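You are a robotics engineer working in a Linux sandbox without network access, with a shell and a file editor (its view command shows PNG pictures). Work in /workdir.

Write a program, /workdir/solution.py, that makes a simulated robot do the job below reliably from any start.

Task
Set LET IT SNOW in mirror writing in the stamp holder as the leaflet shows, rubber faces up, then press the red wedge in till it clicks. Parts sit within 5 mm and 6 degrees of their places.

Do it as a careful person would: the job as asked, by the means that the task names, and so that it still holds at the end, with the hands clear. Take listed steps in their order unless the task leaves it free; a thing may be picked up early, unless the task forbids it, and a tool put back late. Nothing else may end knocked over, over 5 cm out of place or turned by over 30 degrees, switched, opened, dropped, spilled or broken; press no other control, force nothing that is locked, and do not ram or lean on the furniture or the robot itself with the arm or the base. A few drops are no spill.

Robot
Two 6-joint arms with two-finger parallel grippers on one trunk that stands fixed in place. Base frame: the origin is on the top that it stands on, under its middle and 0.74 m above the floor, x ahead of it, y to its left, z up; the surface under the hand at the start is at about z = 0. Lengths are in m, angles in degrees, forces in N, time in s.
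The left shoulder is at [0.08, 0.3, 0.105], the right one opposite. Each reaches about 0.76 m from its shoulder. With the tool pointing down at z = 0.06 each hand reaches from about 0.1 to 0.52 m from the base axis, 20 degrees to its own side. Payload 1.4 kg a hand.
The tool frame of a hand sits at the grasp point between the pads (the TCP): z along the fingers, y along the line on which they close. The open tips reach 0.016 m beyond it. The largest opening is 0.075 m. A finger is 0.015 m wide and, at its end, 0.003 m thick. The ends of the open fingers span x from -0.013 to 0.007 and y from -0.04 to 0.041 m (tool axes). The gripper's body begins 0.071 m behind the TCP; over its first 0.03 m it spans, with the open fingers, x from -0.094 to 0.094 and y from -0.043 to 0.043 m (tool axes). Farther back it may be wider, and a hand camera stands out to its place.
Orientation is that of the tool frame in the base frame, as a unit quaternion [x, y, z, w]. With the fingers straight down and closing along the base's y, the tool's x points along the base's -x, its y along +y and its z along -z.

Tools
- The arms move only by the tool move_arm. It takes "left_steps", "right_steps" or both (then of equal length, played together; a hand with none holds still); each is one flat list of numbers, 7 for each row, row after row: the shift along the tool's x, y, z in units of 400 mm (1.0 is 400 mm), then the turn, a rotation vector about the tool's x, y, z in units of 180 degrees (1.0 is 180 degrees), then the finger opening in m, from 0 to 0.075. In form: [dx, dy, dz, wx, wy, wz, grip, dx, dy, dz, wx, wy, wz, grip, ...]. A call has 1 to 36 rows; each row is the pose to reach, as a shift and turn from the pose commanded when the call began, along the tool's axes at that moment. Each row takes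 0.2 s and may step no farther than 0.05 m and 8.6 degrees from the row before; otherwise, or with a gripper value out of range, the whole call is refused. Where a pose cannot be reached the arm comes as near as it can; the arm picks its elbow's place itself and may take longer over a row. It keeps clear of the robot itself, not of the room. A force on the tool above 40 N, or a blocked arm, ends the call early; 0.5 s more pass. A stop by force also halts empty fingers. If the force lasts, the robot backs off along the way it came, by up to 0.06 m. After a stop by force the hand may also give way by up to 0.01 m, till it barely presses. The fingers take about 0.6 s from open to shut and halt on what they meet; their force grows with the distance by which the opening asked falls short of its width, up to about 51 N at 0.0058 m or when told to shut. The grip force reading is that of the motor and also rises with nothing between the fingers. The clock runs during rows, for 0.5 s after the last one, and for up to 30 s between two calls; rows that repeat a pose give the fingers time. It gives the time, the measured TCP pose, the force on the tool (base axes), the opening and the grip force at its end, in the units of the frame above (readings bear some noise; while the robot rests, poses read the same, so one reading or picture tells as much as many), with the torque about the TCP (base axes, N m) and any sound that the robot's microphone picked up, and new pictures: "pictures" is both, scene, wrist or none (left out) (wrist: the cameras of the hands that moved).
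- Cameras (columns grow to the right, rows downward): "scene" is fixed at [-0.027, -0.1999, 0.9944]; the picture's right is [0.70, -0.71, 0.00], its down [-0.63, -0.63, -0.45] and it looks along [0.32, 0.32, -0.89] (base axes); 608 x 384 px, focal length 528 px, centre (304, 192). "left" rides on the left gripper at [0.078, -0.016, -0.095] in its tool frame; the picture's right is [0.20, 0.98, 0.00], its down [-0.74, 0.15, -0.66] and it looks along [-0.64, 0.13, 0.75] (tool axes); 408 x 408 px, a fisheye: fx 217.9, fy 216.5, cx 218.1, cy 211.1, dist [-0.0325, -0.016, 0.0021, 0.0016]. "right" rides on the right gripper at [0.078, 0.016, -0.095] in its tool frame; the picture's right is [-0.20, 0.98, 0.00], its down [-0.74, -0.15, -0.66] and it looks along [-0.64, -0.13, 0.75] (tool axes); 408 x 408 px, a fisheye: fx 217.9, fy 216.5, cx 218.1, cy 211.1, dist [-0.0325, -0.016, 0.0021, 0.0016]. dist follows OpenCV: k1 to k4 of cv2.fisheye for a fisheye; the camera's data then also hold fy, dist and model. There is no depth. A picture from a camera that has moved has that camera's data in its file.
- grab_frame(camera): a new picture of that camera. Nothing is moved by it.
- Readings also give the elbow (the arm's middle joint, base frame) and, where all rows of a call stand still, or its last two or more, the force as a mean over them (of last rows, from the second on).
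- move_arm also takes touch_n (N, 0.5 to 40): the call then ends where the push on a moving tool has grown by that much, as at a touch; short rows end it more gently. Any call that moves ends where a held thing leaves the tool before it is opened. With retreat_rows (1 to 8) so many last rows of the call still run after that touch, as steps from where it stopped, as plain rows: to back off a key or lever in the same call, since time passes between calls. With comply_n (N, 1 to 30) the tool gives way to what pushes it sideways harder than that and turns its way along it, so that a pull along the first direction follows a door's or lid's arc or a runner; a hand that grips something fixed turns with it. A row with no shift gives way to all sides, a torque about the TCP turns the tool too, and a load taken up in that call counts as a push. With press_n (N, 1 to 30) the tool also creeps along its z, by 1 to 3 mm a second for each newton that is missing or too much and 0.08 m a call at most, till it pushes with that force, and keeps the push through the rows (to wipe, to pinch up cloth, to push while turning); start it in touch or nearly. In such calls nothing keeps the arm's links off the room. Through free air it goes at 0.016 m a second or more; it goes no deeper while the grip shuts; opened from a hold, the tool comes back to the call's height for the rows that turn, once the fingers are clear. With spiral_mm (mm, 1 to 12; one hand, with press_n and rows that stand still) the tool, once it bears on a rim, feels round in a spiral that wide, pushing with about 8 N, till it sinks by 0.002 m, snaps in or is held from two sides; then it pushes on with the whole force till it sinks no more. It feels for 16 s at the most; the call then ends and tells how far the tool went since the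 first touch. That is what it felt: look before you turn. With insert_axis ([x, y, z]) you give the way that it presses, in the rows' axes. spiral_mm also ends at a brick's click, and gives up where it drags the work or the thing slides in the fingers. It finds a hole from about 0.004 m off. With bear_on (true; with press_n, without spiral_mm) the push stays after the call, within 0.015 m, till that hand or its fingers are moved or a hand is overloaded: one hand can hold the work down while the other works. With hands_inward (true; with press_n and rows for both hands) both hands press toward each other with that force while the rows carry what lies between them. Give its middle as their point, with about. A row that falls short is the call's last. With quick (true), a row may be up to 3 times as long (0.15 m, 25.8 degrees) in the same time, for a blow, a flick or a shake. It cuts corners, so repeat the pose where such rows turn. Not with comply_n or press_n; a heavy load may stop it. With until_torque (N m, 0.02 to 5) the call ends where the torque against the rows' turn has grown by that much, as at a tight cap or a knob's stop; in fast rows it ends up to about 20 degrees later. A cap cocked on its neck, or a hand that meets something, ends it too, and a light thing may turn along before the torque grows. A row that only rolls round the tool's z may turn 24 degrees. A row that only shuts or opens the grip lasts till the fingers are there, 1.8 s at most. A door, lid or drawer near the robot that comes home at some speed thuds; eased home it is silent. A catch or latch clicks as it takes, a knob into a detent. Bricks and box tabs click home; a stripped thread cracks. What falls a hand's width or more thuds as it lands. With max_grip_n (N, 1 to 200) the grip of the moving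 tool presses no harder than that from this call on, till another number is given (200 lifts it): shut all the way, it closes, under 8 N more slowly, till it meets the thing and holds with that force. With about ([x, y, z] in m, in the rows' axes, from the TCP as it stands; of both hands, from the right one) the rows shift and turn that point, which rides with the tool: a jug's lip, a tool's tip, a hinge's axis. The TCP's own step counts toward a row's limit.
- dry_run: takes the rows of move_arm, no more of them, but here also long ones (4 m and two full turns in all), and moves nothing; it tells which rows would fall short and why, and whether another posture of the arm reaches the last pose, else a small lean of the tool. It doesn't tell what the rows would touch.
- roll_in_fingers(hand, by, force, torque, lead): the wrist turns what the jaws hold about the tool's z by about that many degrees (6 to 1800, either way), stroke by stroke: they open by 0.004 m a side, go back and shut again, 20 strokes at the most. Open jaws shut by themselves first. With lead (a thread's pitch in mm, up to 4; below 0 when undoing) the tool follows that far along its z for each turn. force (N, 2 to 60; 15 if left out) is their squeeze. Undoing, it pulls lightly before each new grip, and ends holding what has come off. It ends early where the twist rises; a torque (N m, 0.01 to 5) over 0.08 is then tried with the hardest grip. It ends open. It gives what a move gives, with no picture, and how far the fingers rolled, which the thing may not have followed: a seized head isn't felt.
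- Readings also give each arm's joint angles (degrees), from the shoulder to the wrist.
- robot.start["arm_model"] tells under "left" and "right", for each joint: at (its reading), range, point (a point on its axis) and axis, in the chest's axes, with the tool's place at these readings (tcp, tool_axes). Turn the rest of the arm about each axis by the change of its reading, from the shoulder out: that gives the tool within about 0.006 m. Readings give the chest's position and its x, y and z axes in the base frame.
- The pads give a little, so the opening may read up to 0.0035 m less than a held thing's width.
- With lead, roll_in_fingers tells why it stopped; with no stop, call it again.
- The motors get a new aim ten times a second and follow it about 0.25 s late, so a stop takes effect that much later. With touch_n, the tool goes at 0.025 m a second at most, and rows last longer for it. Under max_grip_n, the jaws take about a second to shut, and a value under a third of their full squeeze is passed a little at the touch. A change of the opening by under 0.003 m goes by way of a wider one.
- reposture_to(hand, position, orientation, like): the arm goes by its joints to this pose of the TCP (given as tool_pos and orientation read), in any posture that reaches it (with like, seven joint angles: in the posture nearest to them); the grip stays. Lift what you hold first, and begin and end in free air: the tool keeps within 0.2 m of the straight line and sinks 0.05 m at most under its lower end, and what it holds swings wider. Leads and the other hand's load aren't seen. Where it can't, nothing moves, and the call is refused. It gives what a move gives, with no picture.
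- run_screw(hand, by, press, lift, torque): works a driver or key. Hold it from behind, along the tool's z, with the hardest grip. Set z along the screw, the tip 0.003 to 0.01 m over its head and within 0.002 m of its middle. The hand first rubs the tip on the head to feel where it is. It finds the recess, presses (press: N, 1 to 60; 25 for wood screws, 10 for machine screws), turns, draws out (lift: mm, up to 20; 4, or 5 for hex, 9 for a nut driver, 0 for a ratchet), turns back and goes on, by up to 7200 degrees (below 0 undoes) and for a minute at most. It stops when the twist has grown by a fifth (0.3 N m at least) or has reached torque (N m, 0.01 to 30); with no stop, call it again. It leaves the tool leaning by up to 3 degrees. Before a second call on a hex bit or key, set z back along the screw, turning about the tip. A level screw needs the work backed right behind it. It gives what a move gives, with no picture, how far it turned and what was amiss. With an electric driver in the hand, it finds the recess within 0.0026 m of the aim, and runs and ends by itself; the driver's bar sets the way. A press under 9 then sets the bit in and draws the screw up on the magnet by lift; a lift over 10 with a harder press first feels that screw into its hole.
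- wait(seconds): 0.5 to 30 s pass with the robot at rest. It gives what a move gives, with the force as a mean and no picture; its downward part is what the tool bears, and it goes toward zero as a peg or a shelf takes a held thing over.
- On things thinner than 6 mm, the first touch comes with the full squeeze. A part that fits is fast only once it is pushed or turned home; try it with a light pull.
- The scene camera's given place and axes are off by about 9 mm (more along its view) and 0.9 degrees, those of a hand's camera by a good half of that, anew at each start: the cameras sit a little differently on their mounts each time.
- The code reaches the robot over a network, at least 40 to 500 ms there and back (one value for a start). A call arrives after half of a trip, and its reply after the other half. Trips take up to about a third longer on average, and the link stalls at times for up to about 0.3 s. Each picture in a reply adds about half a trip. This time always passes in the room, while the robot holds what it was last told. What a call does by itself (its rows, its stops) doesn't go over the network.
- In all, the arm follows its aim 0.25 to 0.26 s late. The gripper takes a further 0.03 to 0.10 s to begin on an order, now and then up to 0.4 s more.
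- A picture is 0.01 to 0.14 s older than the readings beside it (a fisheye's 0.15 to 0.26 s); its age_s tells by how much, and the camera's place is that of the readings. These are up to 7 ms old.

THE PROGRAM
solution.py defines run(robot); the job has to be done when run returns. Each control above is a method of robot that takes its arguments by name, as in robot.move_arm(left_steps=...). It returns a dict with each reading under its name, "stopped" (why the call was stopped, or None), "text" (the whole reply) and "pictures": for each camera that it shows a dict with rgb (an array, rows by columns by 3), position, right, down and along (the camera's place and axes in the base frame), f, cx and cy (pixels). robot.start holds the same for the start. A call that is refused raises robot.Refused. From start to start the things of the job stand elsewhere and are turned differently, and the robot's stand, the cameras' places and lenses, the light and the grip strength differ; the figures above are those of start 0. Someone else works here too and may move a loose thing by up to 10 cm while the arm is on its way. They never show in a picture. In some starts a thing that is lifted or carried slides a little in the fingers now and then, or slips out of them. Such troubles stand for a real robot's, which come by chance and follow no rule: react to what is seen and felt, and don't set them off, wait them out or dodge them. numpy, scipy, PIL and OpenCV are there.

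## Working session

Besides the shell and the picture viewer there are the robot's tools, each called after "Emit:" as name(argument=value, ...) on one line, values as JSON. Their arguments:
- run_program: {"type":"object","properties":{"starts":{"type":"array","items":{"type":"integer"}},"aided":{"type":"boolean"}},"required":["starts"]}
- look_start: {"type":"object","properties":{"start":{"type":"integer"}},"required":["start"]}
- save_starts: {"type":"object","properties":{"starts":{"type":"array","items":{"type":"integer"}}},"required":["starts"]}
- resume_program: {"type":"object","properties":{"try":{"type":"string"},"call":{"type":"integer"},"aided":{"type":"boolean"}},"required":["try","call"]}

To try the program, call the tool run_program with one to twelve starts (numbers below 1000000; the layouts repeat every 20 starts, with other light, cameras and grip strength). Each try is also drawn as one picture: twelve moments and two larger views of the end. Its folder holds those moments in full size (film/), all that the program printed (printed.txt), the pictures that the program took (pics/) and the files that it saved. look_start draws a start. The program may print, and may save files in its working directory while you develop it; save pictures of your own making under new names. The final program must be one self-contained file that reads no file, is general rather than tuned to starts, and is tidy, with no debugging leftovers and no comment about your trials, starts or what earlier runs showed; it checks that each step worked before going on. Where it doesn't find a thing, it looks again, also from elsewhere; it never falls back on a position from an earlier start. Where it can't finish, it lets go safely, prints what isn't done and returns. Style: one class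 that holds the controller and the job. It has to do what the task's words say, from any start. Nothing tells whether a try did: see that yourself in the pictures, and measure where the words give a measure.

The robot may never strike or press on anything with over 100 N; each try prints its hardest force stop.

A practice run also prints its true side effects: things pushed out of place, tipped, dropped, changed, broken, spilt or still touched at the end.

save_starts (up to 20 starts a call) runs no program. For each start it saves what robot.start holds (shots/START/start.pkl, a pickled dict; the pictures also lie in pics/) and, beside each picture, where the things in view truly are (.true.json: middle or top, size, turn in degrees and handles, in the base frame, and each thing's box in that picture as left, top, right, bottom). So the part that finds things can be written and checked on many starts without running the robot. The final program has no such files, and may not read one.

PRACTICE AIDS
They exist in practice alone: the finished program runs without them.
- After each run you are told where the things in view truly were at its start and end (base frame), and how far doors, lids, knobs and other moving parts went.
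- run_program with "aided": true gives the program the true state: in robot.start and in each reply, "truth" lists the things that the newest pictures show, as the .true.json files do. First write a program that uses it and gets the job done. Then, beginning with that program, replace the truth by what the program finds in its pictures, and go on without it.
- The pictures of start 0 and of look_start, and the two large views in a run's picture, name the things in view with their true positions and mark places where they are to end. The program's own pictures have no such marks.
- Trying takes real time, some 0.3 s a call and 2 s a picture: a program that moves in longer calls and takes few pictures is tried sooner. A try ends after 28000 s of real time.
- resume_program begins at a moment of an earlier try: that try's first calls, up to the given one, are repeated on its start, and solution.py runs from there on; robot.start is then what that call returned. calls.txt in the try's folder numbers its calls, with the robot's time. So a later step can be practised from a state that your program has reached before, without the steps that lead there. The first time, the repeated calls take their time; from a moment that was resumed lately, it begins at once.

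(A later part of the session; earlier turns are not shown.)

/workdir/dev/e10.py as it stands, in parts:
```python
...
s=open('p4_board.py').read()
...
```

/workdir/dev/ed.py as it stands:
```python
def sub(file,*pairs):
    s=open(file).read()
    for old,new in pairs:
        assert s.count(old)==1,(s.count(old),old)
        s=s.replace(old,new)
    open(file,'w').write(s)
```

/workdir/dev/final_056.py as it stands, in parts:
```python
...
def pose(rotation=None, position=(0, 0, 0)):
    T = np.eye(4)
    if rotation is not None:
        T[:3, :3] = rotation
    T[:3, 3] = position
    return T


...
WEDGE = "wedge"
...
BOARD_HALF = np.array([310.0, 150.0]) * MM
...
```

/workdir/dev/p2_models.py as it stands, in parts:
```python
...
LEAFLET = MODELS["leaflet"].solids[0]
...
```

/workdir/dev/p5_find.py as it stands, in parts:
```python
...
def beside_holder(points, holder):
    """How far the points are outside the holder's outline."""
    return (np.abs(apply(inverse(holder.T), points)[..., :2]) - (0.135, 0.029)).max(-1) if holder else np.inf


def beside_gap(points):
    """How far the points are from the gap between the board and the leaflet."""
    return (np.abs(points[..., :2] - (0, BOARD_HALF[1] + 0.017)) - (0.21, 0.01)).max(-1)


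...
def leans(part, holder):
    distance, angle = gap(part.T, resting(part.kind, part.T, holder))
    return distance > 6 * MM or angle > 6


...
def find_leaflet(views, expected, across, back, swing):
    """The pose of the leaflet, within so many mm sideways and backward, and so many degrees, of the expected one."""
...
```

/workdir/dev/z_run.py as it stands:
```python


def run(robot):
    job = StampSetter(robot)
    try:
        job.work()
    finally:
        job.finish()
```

```bash
cd /workdir/dev; ls -t | head -30; diff p5_061.bak p5_*.py; diff p8_061.bak p8_*.py; diff p2_061.bak p2_*.py
```

```text
o8.py
p8_job.py
p5_find.py
p2_models.py
e.py
p8_061.bak
p5_061.bak
p2_061.bak
o7.py
m9.py
m8.py
o6.py
p8_056.bak
p5_056.bak
p2_056.bak
o5.py
final_056.py
o4.py
p3_vis.py
o3.py
p3_054.bak
o2.py
o1.py
m7.py
n3.py
p6_arm.py
p4_board.py
e10.py
p6_048.bak
32,35c32,34
< def hemmed_in(points, holder, reach):
<     """Whether the points are at the holder, or in the gap between the board and the leaflet."""
<     in_gap = (np.abs(points[..., :2] - (0, BOARD_HALF[1] + 0.012)) < (0.21 + reach, 0.005 + reach)).all(-1)
<     return in_gap | (beside_holder(points, holder) < reach)
---
> def beside_gap(points):
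>     """How far the points are from the gap between the board and the leaflet."""
>     return (np.abs(points[..., :2] - (0, BOARD_HALF[1] + 0.017)) - (0.21, 0.01)).max(-1)
220,223c219,223
<     backdrop, known = [], []
<     for body, T in others:
<         plain = T is holder.T and body.middle[0] < 0.1 if kind == WEDGE else T is holder.T or body is LEAFLET
<         (backdrop if plain else known).append((body, T))
---
>     backdrop = [(HOLDER_TOP, holder.T)] + [(body, T) for body, T in others if body is LEAFLET]
>     if kind == WEDGE:
>         known = [(body, T) for body, T in others if T is not holder.T or body.middle[0] > 0.1]
>     else:
>         known = [(body, T) for body, T in others if T is not holder.T and body is not LEAFLET]
237,238c237,238
<         points = view.T[:3, 3] + ways * (0.036 - view.T[2, 3]) / ways[:, 2:]
<         points = points[hemmed_in(points, holder, 0.025)]
---
>         high, low = [view.T[:3, 3] + ways * (z - view.T[2, 3]) / ways[:, 2:] for z in (0.036, 0.022)]
>         points = np.vstack([high[beside_holder(high, holder) < 0.025], low[beside_gap(low) < 0.012]])
355,358c355,357
< def find_leaflet(views):
<     """The leaflet, which stands behind the board."""
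<     shape = MODELS["leaflet"]
<     shifts = lattice(np.arange(-60, 61, 2), np.arange(-30, 41, 2), [0]).reshape(-1, 3) * MM
---
> def find_leaflet(views, expected, across, back, swing):
>     """The pose of the leaflet, within so many mm sideways and backward, and so many degrees, of the expected one."""
>     shifts = lattice(np.arange(-across, across + 1, 2), np.arange(-back // 3 * 2, back + 1, 2), [0]).reshape(-1, 3) * MM
360,362c359,362
<     for yaw in np.arange(-8, 8.1):
<         T = pose(turn("z", yaw), (0, BOARD_HALF[1] + 0.02, 0))
<         score = sum(edge_score(view, shape, T, shifts)[0] for view in views if view.T[1, 3] > -0.03)
---
>     for yaw in range(-swing, swing + 1):
>         T = expected @ pose(turn("z", yaw))
>         scores = [edge_score(view, MODELS["leaflet"], T, shifts)[0] for view in views if view.T[1, 3] > -0.03]
>         score = sum(scores) - np.linalg.norm(shifts, axis=1) / 0.01 - abs(yaw) / 2
364c364
<     return Record(kind="leaflet", T=max(trials, key=lambda t: t[0])[1])
---
>     return max(trials, key=lambda t: t[0])[1]
5a6
> SEARCH += [(x, 0.16) for x in (-0.16, -0.05, 0.05, 0.16)]
359c360
<         self.fixtures[0] = (LEAFLET, find_leaflet(views).T)
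---
>         self.fixtures[0] = (LEAFLET, find_leaflet(views, pose(None, (0, BOARD_HALF[1] + 0.02, 0)), 60, 42, 8))
369c370,371
<             view = self.look_at(np.r_[spot, 0.02], 0.2)
---
>             slant = beside_gap(np.array(spot)) < 0  # What lies in the gap stands out against the leaflet.
>             view = self.look_at(np.r_[spot, 0.02], 0.2, unit(np.array([0, slant, -1.1])))
382c384,385
<         awkward = part.kind == WEDGE or hemmed_in(spot, self.holder, 0.015) or leans(part, self.holder)
---
>         in_gap = beside_gap(spot) < 0.015
>         awkward = in_gap or part.kind == WEDGE or beside_holder(spot, self.holder) < 0.015 or leans(part, self.holder)
392a396,397
>             if in_gap:
>                 self.fixtures[0] = (LEAFLET, find_leaflet(views, self.fixtures[0][1], 6, 24, 3))
87a88
> HOLDER_TOP = box((-135, 135), (-22, 22), (8, 13))
```

```bash
cd /workdir/dev; cp p5_find.py p5_062.bak; cp p8_job.py p8_062.bak; sed -n 350,368p p5_find.py; echo ------; sed -n 350,368p p5_061.bak; echo -----; sed -n 352,420p p8_job.py; cat ed.py
```

```text
    moved = (np.linalg.norm(np.cross(step[:3], sight)) / (2 * MM), abs(step[:3] @ sight) / (7 * MM),
             gap(trials[best].T, expected)[1] / 10)
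    return shifted(trials[best].T, 2 * MM * sight) if max(moved) > 1 else expected


def find_leaflet(views, expected, across, back, swing):
    """The pose of the leaflet, within so many mm sideways and backward, and so many degrees, of the expected one."""
    shifts = lattice(np.arange(-across, across + 1, 2), np.arange(-back // 3 * 2, back + 1, 2), [0]).reshape(-1, 3) * MM
    trials = []
    for yaw in range(-swing, swing + 1):
        T = expected @ pose(turn("z", yaw))
        scores = [edge_score(view, MODELS["leaflet"], T, shifts)[0] for view in views if view.T[1, 3] > -0.03]
        score = sum(scores) - np.linalg.norm(shifts, axis=1) / 0.01 - abs(yaw) / 2
        trials.append((score.max(), shifted(T, shifts[score.argmax()])))
    return max(trials, key=lambda t: t[0])[1]


def redness(views, T, x, z, others):
    """Which of the points in sight show red, on a patch across the holder at this x and z in mm."""
------
    moved = (np.linalg.norm(np.cross(step[:3], sight)) / (2 * MM), abs(step[:3] @ sight) / (7 * MM),
             gap(trials[best].T, expected)[1] / 10)
    return shifted(trials[best].T, 2 * MM * sight) if max(moved) > 1 else expected


def find_leaflet(views):
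    """The leaflet, which stands behind the board."""
    shape = MODELS["leaflet"]
    shifts = lattice(np.arange(-60, 61, 2), np.arange(-30, 41, 2), [0]).reshape(-1, 3) * MM
    trials = []
    for yaw in np.arange(-8, 8.1):
        T = pose(turn("z", yaw), (0, BOARD_HALF[1] + 0.02, 0))
        score = sum(edge_score(view, shape, T, shifts)[0] for view in views if view.T[1, 3] > -0.03)
        trials.append((score.max(), shifted(T, shifts[score.argmax()])))
    return Record(kind="leaflet", T=max(trials, key=lambda t: t[0])[1])


def redness(views, T, x, z, others):
    """Which of the points in sight show red, on a patch across the holder at this x and z in mm."""
-----
            for n, (x, y) in enumerate(SURVEY):
                arm.opening = 0.036 if n == 1 else 0.075
                self.travel(arm, self.viewpoint(arm, np.array([-np.sign(arm.foot[1]) * x, y, 0.02]), 0.2, -UP)[1])
                own.append(self.picture(arm))
            find_fingers(arm, own)
            for view in own:
                view.fingers = [(s, view.T @ arm.hand) for s in hand_model(view.width).solids]
            views += [view for view in own if view.located]
        self.fixtures[0] = (LEAFLET, find_leaflet(views, pose(None, (0, BOARD_HALF[1] + 0.02, 0)), 60, 42, 8))
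        self.take_stock(views)
        if self.holder is None:
            self.search(np.zeros(3), lambda: self.holder is not None)
            self.take_stock(views)

    def search(self, near, found):
        """Looks from place to place, beginning near the given one, until found() holds."""
        views = []
        for spot in [near[:2], *sorted(SEARCH, key=lambda spot: np.linalg.norm(spot - near[:2]))]:
            slant = beside_gap(np.array(spot)) < 0  # What lies in the gap stands out against the leaflet.
            view = self.look_at(np.r_[spot, 0.02], 0.2, unit(np.array([0, slant, -1.1])))
            if view:
                views = views[-2:] + [view]
                self.take_stock(views)
            if found():
                return
        self.dismissed = []

    def examine(self, part):
        """Looks at a block from its sides until it is clear which way it lies."""
        views, block, spot = [], None, part.T[:3, 3]
        self.forget(part)
        self.last_seen = spot
        in_gap = beside_gap(spot) < 0.015
        awkward = in_gap or part.kind == WEDGE or beside_holder(spot, self.holder) < 0.015 or leans(part, self.holder)
        sides = [s * part.T[:3, k] for k in (2, 1, 0) for s in (1, -1) if abs(part.T[2, k]) < 0.7]
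        for n, side in enumerate(sides):
            self.fixtures.append((MODELS[part.kind].solids[0], part.T))
            views += filter(None, [self.look_at(spot, 0.17, unit(-side * (1, 1, 0) - 1.15 * UP))])
            self.fixtures.pop()
            self.parts = [other for other in self.parts if gap(other.T, part.T)[0] > 0.012]
            if self.holder is None:
                break
            if not views or awkward and n < min(2, len(sides) - 1):
                continue
            if in_gap:
                self.fixtures[0] = (LEAFLET, find_leaflet(views, self.fixtures[0][1], 6, 24, 3))
            arguments = views, WEDGE if part.kind == WEDGE else None, spot, self.bodies(), self.holder
            block = awkward and find_leaning(*arguments) or find_block(*arguments)
            block = block and orient(views, block, self.bodies(), self.holder)
            if block and block.kind in STROKES:
                break
        if not block and part.kind not in STROKES:
            return self.dismissed.append(part)
        found = block or part
        self.add(found).examined = True
        if self.parts[-1].kind != found.kind:
            self.inspect_line()

    # -------- planning

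    def stops(self, part, ways):
        """Poses in which the part can be set down with nothing near it: upright, and then lying in so many ways."""
        points = lattice(np.arange(-0.26, 0.27, 0.02), np.arange(-0.12, 0.11, 0.02), [0.018]).reshape(-1, 3)
        room = clearance(points, self.bodies(part))
        spots = []
        for i in np.argsort(-room + 1e-3 * np.linalg.norm(points - part.T[:3, 3], axis=1)):
            if room[i] > 0.022 and all(np.linalg.norm(points[i] - spot) > 0.055 for spot in spots):
                spots.append(points[i])
        return [resting(part.kind, pose(turn("z", yaw) @ R, spot), None)
def sub(file,*pairs):
    s=open(file).read()
    for old,new in pairs:
        assert s.count(old)==1,(s.count(old),old)
        s=s.replace(old,new)
    open(file,'w').write(s)
```

```bash
cd /workdir/dev; cat > e.py <<'EOF'
from ed import sub
new=open('p5_find.py').read(); old=open('p5_061.bak').read()
def cut(s):
    a=s.index('def find_leaflet'); b=s.index('def redness'); return s[a:b]
sub('p5_find.py',(cut(new),cut(old)))
sub('p8_job.py',("find_leaflet(views, pose(None, (0, BOARD_HALF[1] + 0.02, 0)), 60, 42, 8))","find_leaflet(views).T)"),
("""            if in_gap:
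                self.fixtures[0] = (LEAFLET, find_leaflet(views, self.fixtures[0][1], 6, 24, 3))
""",""),
("""        in_gap = beside_gap(spot) < 0.015
        awkward = in_gap or part.kind == WEDGE or beside_holder(spot, self.holder) < 0.015 or leans(part, self.holder)
""","""        hemmed_in = min(beside_gap(spot), beside_holder(spot, self.holder)) < 0.015
        awkward = hemmed_in or part.kind == WEDGE or leans(part, self.holder)
"""))
EOF
PYTHONPATH=. python e.py; cat p[0-9]_*.py z_run.py > final_062.py; diff final_056.py final_062.py; python -m pyflakes final_062.py 2>&1 | head; awk 'length>130' final_062.py | wc -l; wc -l final_062.py; cat o7.py
```

```text
238a239,240
> LEAFLET = MODELS["leaflet"].solids[0]
> HOLDER_TOP = box((-135, 135), (-22, 22), (8, 13))
614a617,621
> def beside_gap(points):
>     """How far the points are from the gap between the board and the leaflet."""
>     return (np.abs(points[..., :2] - (0, BOARD_HALF[1] + 0.017)) - (0.21, 0.01)).max(-1)
> 
> 
797,798c804,809
<     known = [(body, T) for body, T in others if T is not holder.T or kind == WEDGE and body.middle[0] > 0.1]
<     stray = (beyond_board(below) < (0.1 if kind == WEDGE else -3 * MM)) | hidden(below, eye, bodies_of([holder]), -1 * MM)
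---
>     backdrop = [(HOLDER_TOP, holder.T)] + [(body, T) for body, T in others if body is LEAFLET]
>     if kind == WEDGE:
>         known = [(body, T) for body, T in others if T is not holder.T or body.middle[0] > 0.1]
>     else:
>         known = [(body, T) for body, T in others if T is not holder.T and body is not LEAFLET]
>     stray = (beyond_board(below) < (0.1 if kind == WEDGE else -3 * MM)) | hidden(below, eye, backdrop, -1 * MM)
806c817
<     """A rough guess at a part that lies on or against the holder, or None."""
---
>     """A rough guess at a part that lies on or against the holder or the leaflet, or None."""
811,812c822,823
<         points = view.T[:3, 3] + ways * (0.036 - view.T[2, 3]) / ways[:, 2:]
<         points = points[beside_holder(points, holder) < 0.025]
---
>         high, low = [view.T[:3, 3] + ways * (z - view.T[2, 3]) / ways[:, 2:] for z in (0.036, 0.022)]
>         points = np.vstack([high[beside_holder(high, holder) < 0.025], low[beside_gap(low) < 0.012]])
843c854
<     heights = np.maximum(relief(under, others), ground(under)) - middle[2] + 1.5 * MM
---
>     heights = np.maximum(relief(under, others), BOARD_TOP * (beyond_board(under) < 0)) - middle[2] + 1.5 * MM
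1282a1294
> SEARCH += [(x, 0.16) for x in (-0.16, -0.05, 0.05, 0.16)]
1636c1648
<         self.fixtures[0] = (MODELS["leaflet"].solids[0], find_leaflet(views).T)
---
>         self.fixtures[0] = (LEAFLET, find_leaflet(views).T)
1646c1658,1659
<             view = self.look_at(np.r_[spot, 0.02], 0.2)
---
>             slant = beside_gap(np.array(spot)) < 0  # What lies in the gap stands out against the leaflet.
>             view = self.look_at(np.r_[spot, 0.02], 0.2, unit(np.array([0, slant, -1.1])))
1659c1672,1673
<         awkward = part.kind == WEDGE or beside_holder(spot, self.holder) < 0.015 or leans(part, self.holder)
---
>         hemmed_in = min(beside_gap(spot), beside_holder(spot, self.holder)) < 0.015
>         awkward = hemmed_in or part.kind == WEDGE or leans(part, self.holder)
2028,2029c2042
<         self.fixtures = [(MODELS["leaflet"].solids[0], pose(None, (0, BOARD_HALF[1] + 0.01, 0))),
<                          (box((206, 234), (-73, -47), (9, 19)), pose()),
---
>         self.fixtures = [(LEAFLET, pose(None, (0, BOARD_HALF[1] + 0.01, 0))), (box((206, 234), (-73, -47), (9, 19)), pose()),
python3.13: No module named pyflakes
0
2087 final_062.py
from lib import *
def loadjob(run):
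    d,B,n=pickle.load(open(max(glob.glob(f'/workdir/runs/{run}/state*.pkl'),key=lambda f:int(f.split('state')[-1][:-4])),'rb'))
    job=StampSetter.__new__(StampSetter); vars(job).update(d); job.fixtures[0]=(LEAFLET,job.fixtures[0][1]); return job
def strayview(v,kind,job,c,others):
    w=stray_rays(v,kind,others,job.holder); px=project(v,v.T[:3,3]+w*.1).round().astype(int)
    rgb=v.image.clip(0,255).astype(np.uint8); m=((px[:,0]+px[:,1])%2==0); rgb[px[m,1],px[m,0]]=(255,0,255)
    return overlay(Record(**{**vars(v),'rgb':rgb}),[],c,.04,200)
if __name__=='__main__':
  rows=[]
  for run,c,lo in (('061_start1002',(-47,162,14),22),('061_start1016',(132,161,16),22),('061_start1016',(107,-188,30),22)):
    F=frames(run); job=loadjob(run); c=np.array(c)*MM; out=[]
    for v in sorted([v for v in F.values() if v.number>lo and seen(v,c[None],[]).all()][:14],key=lambda v:np.linalg.norm(v.T[:3,3]-c))[:6]:
        if not hasattr(v,'parts'): continue
        job.holder.T=[T for k,T in v.parts if k=='holder'][0]
        others=job.fixtures+[(b,T) for k,T in v.parts if k and k!='holder' for b in MODELS[k].solids]+bodies_of([job.holder])
        im=strayview(v,None,job,c,others); g=find_stray([v],None,others,job.holder)
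        cv2.putText(im,f'{v.number} {(g.T[:2,3]*1e3).round() if g else ""}',(4,16),0,.5,(255,0,0),2); out.append(im)
    rows.append(np.hstack(out+[out[0]*0]*(6-len(out))))
  cv2.imwrite('../v/a.png',np.vstack(rows)[...,::-1])
```

```bash
cd /workdir/dev; grep -n "find_stray" p*.py; sed -n '/^def stray_rays/,/^def find_leaning/p' p5_find.py; sed -n '/def take_stock/,/def survey/p' p8_job.py | head -70; timeout 400 python o7.py
```

```text
p5_find.py:231:def find_stray(views, kind, others, holder):
p8_job.py:329:            blocks.append(find_stray(views, kind, others, self.holder))
def stray_rays(view, kind, others, holder):
    """The sight lines that show the part's colour where neither the table nor a known thing accounts for it."""
    mask = (is_red(view.image) if kind == WEDGE else is_wood(view.image, 1.28)) & (view.usable > 0)
    eye, below = view.T[:3, 3], on_plane(view.T, rays(view, view.pixels[mask]), BOARD_TOP)
    backdrop = [(HOLDER_TOP, holder.T)] + [(body, T) for body, T in others if body is LEAFLET]
    if kind == WEDGE:
        known = [(body, T) for body, T in others if T is not holder.T or body.middle[0] > 0.1]
    else:
        known = [(body, T) for body, T in others if T is not holder.T and body is not LEAFLET]
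    stray = (beyond_board(below) < (0.1 if kind == WEDGE else -3 * MM)) | hidden(below, eye, backdrop, -1 * MM)
    stray[stray] = ~hidden(below[stray], eye, [*view.fingers, *known], 1.5 * MM)
    mask[mask] = stray
    mask = cv2.morphologyEx(mask.astype(np.uint8), cv2.MORPH_OPEN, np.ones((4, 4))) > 0
    return rays(view, view.pixels[mask]) @ view.T[:3, :3].T


def find_stray(views, kind, others, holder):
    """A rough guess at a part that lies on or against the holder or the leaflet, or None."""
    best = (130 * MM ** 2, None)
    for view in views:
        ways = stray_rays(view, kind, others, holder)
        ways = ways[ways[:, 2] < -0.55]
        high, low = [view.T[:3, 3] + ways * (z - view.T[2, 3]) / ways[:, 2:] for z in (0.036, 0.022)]
        points = np.vstack([high[beside_holder(high, holder) < 0.025], low[beside_gap(low) < 0.012]])
        for seed in points[::50]:
            patch = points[np.linalg.norm(points - seed, axis=1) < 0.02]
            area = ((patch - view.T[:3, 3]) ** 2).sum() / view.focal.prod()
            if area > best[0]:
                T = pose(holder.T[:3, :3] @ SIDES[1], patch.mean(0))
                best = (area, Record(kind=kind, T=T, edges=0.25 + (beside_holder(T[:3, 3], holder) < 0), match=0.0))
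    return best[1]


def covered(view, half, T, shifts):
    """The share of the view's stray sight lines that meet a box, for each shift of its pose."""
    local = view.ways @ T[:3, :3]
    middle, span = ((T[:3, 3] + shifts - view.T[:3, 3]) @ T[:3, :3])[:, None] / local, half / np.abs(local)
    return ((middle - span).max(2) < (middle + span).min(2)).mean(1)


def find_leaning(views, kind, spot, others, holder):
    def take_stock(self, views):
        """Finds in the pictures whatever is missing."""
        if self.holder is None:
            self.add_holder(views)
        for view in views:
            if sum(part.kind in STROKES for part in self.parts) < len(STOCK):
                self.add_letters(view)
        if self.holder:
            self.add_blocks(views, WEDGE, 1 - sum(part.kind == WEDGE for part in self.parts))
            self.add_blocks(views, None, len(STOCK) - sum(part.kind != WEDGE for part in self.parts))

    def survey(self):
```

View /workdir/v/a.png

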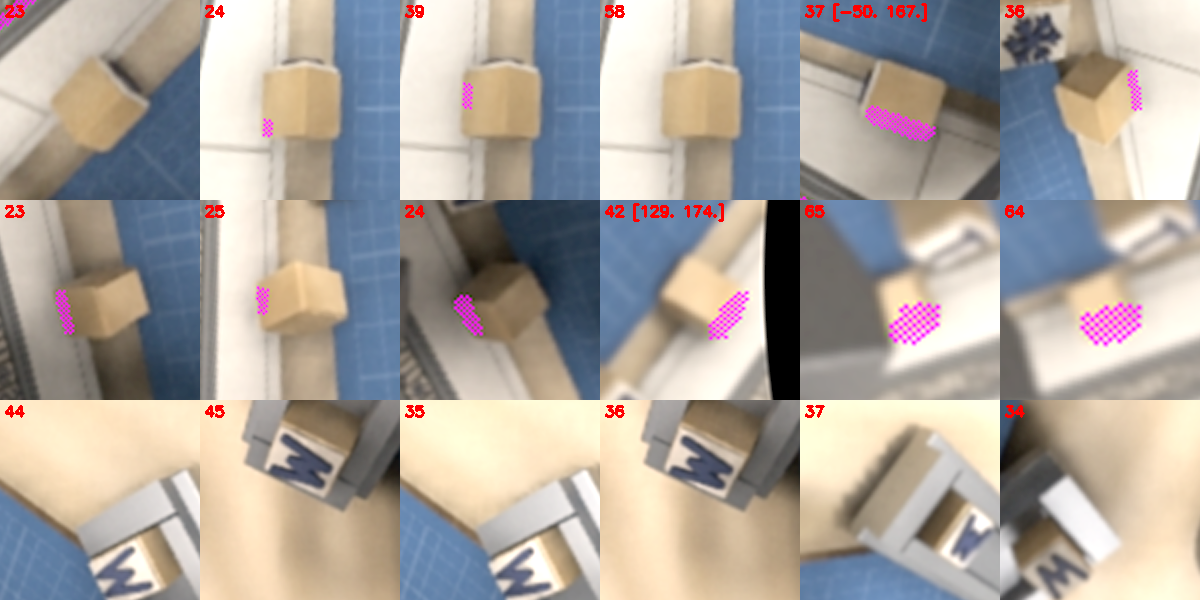

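```bash
cd /workdir; cp dev/final_062.py solution.py; python -c "import ast,solution; print('ok', [n.name for n in ast.parse(open('solution.py').read()).body if isinstance(n,ast.ClassDef)])"; grep -nE "open\(|pickle|truth|imwrite|np\.load|np\.save" solution.py
```

```text
ok ['StampSetter']
```

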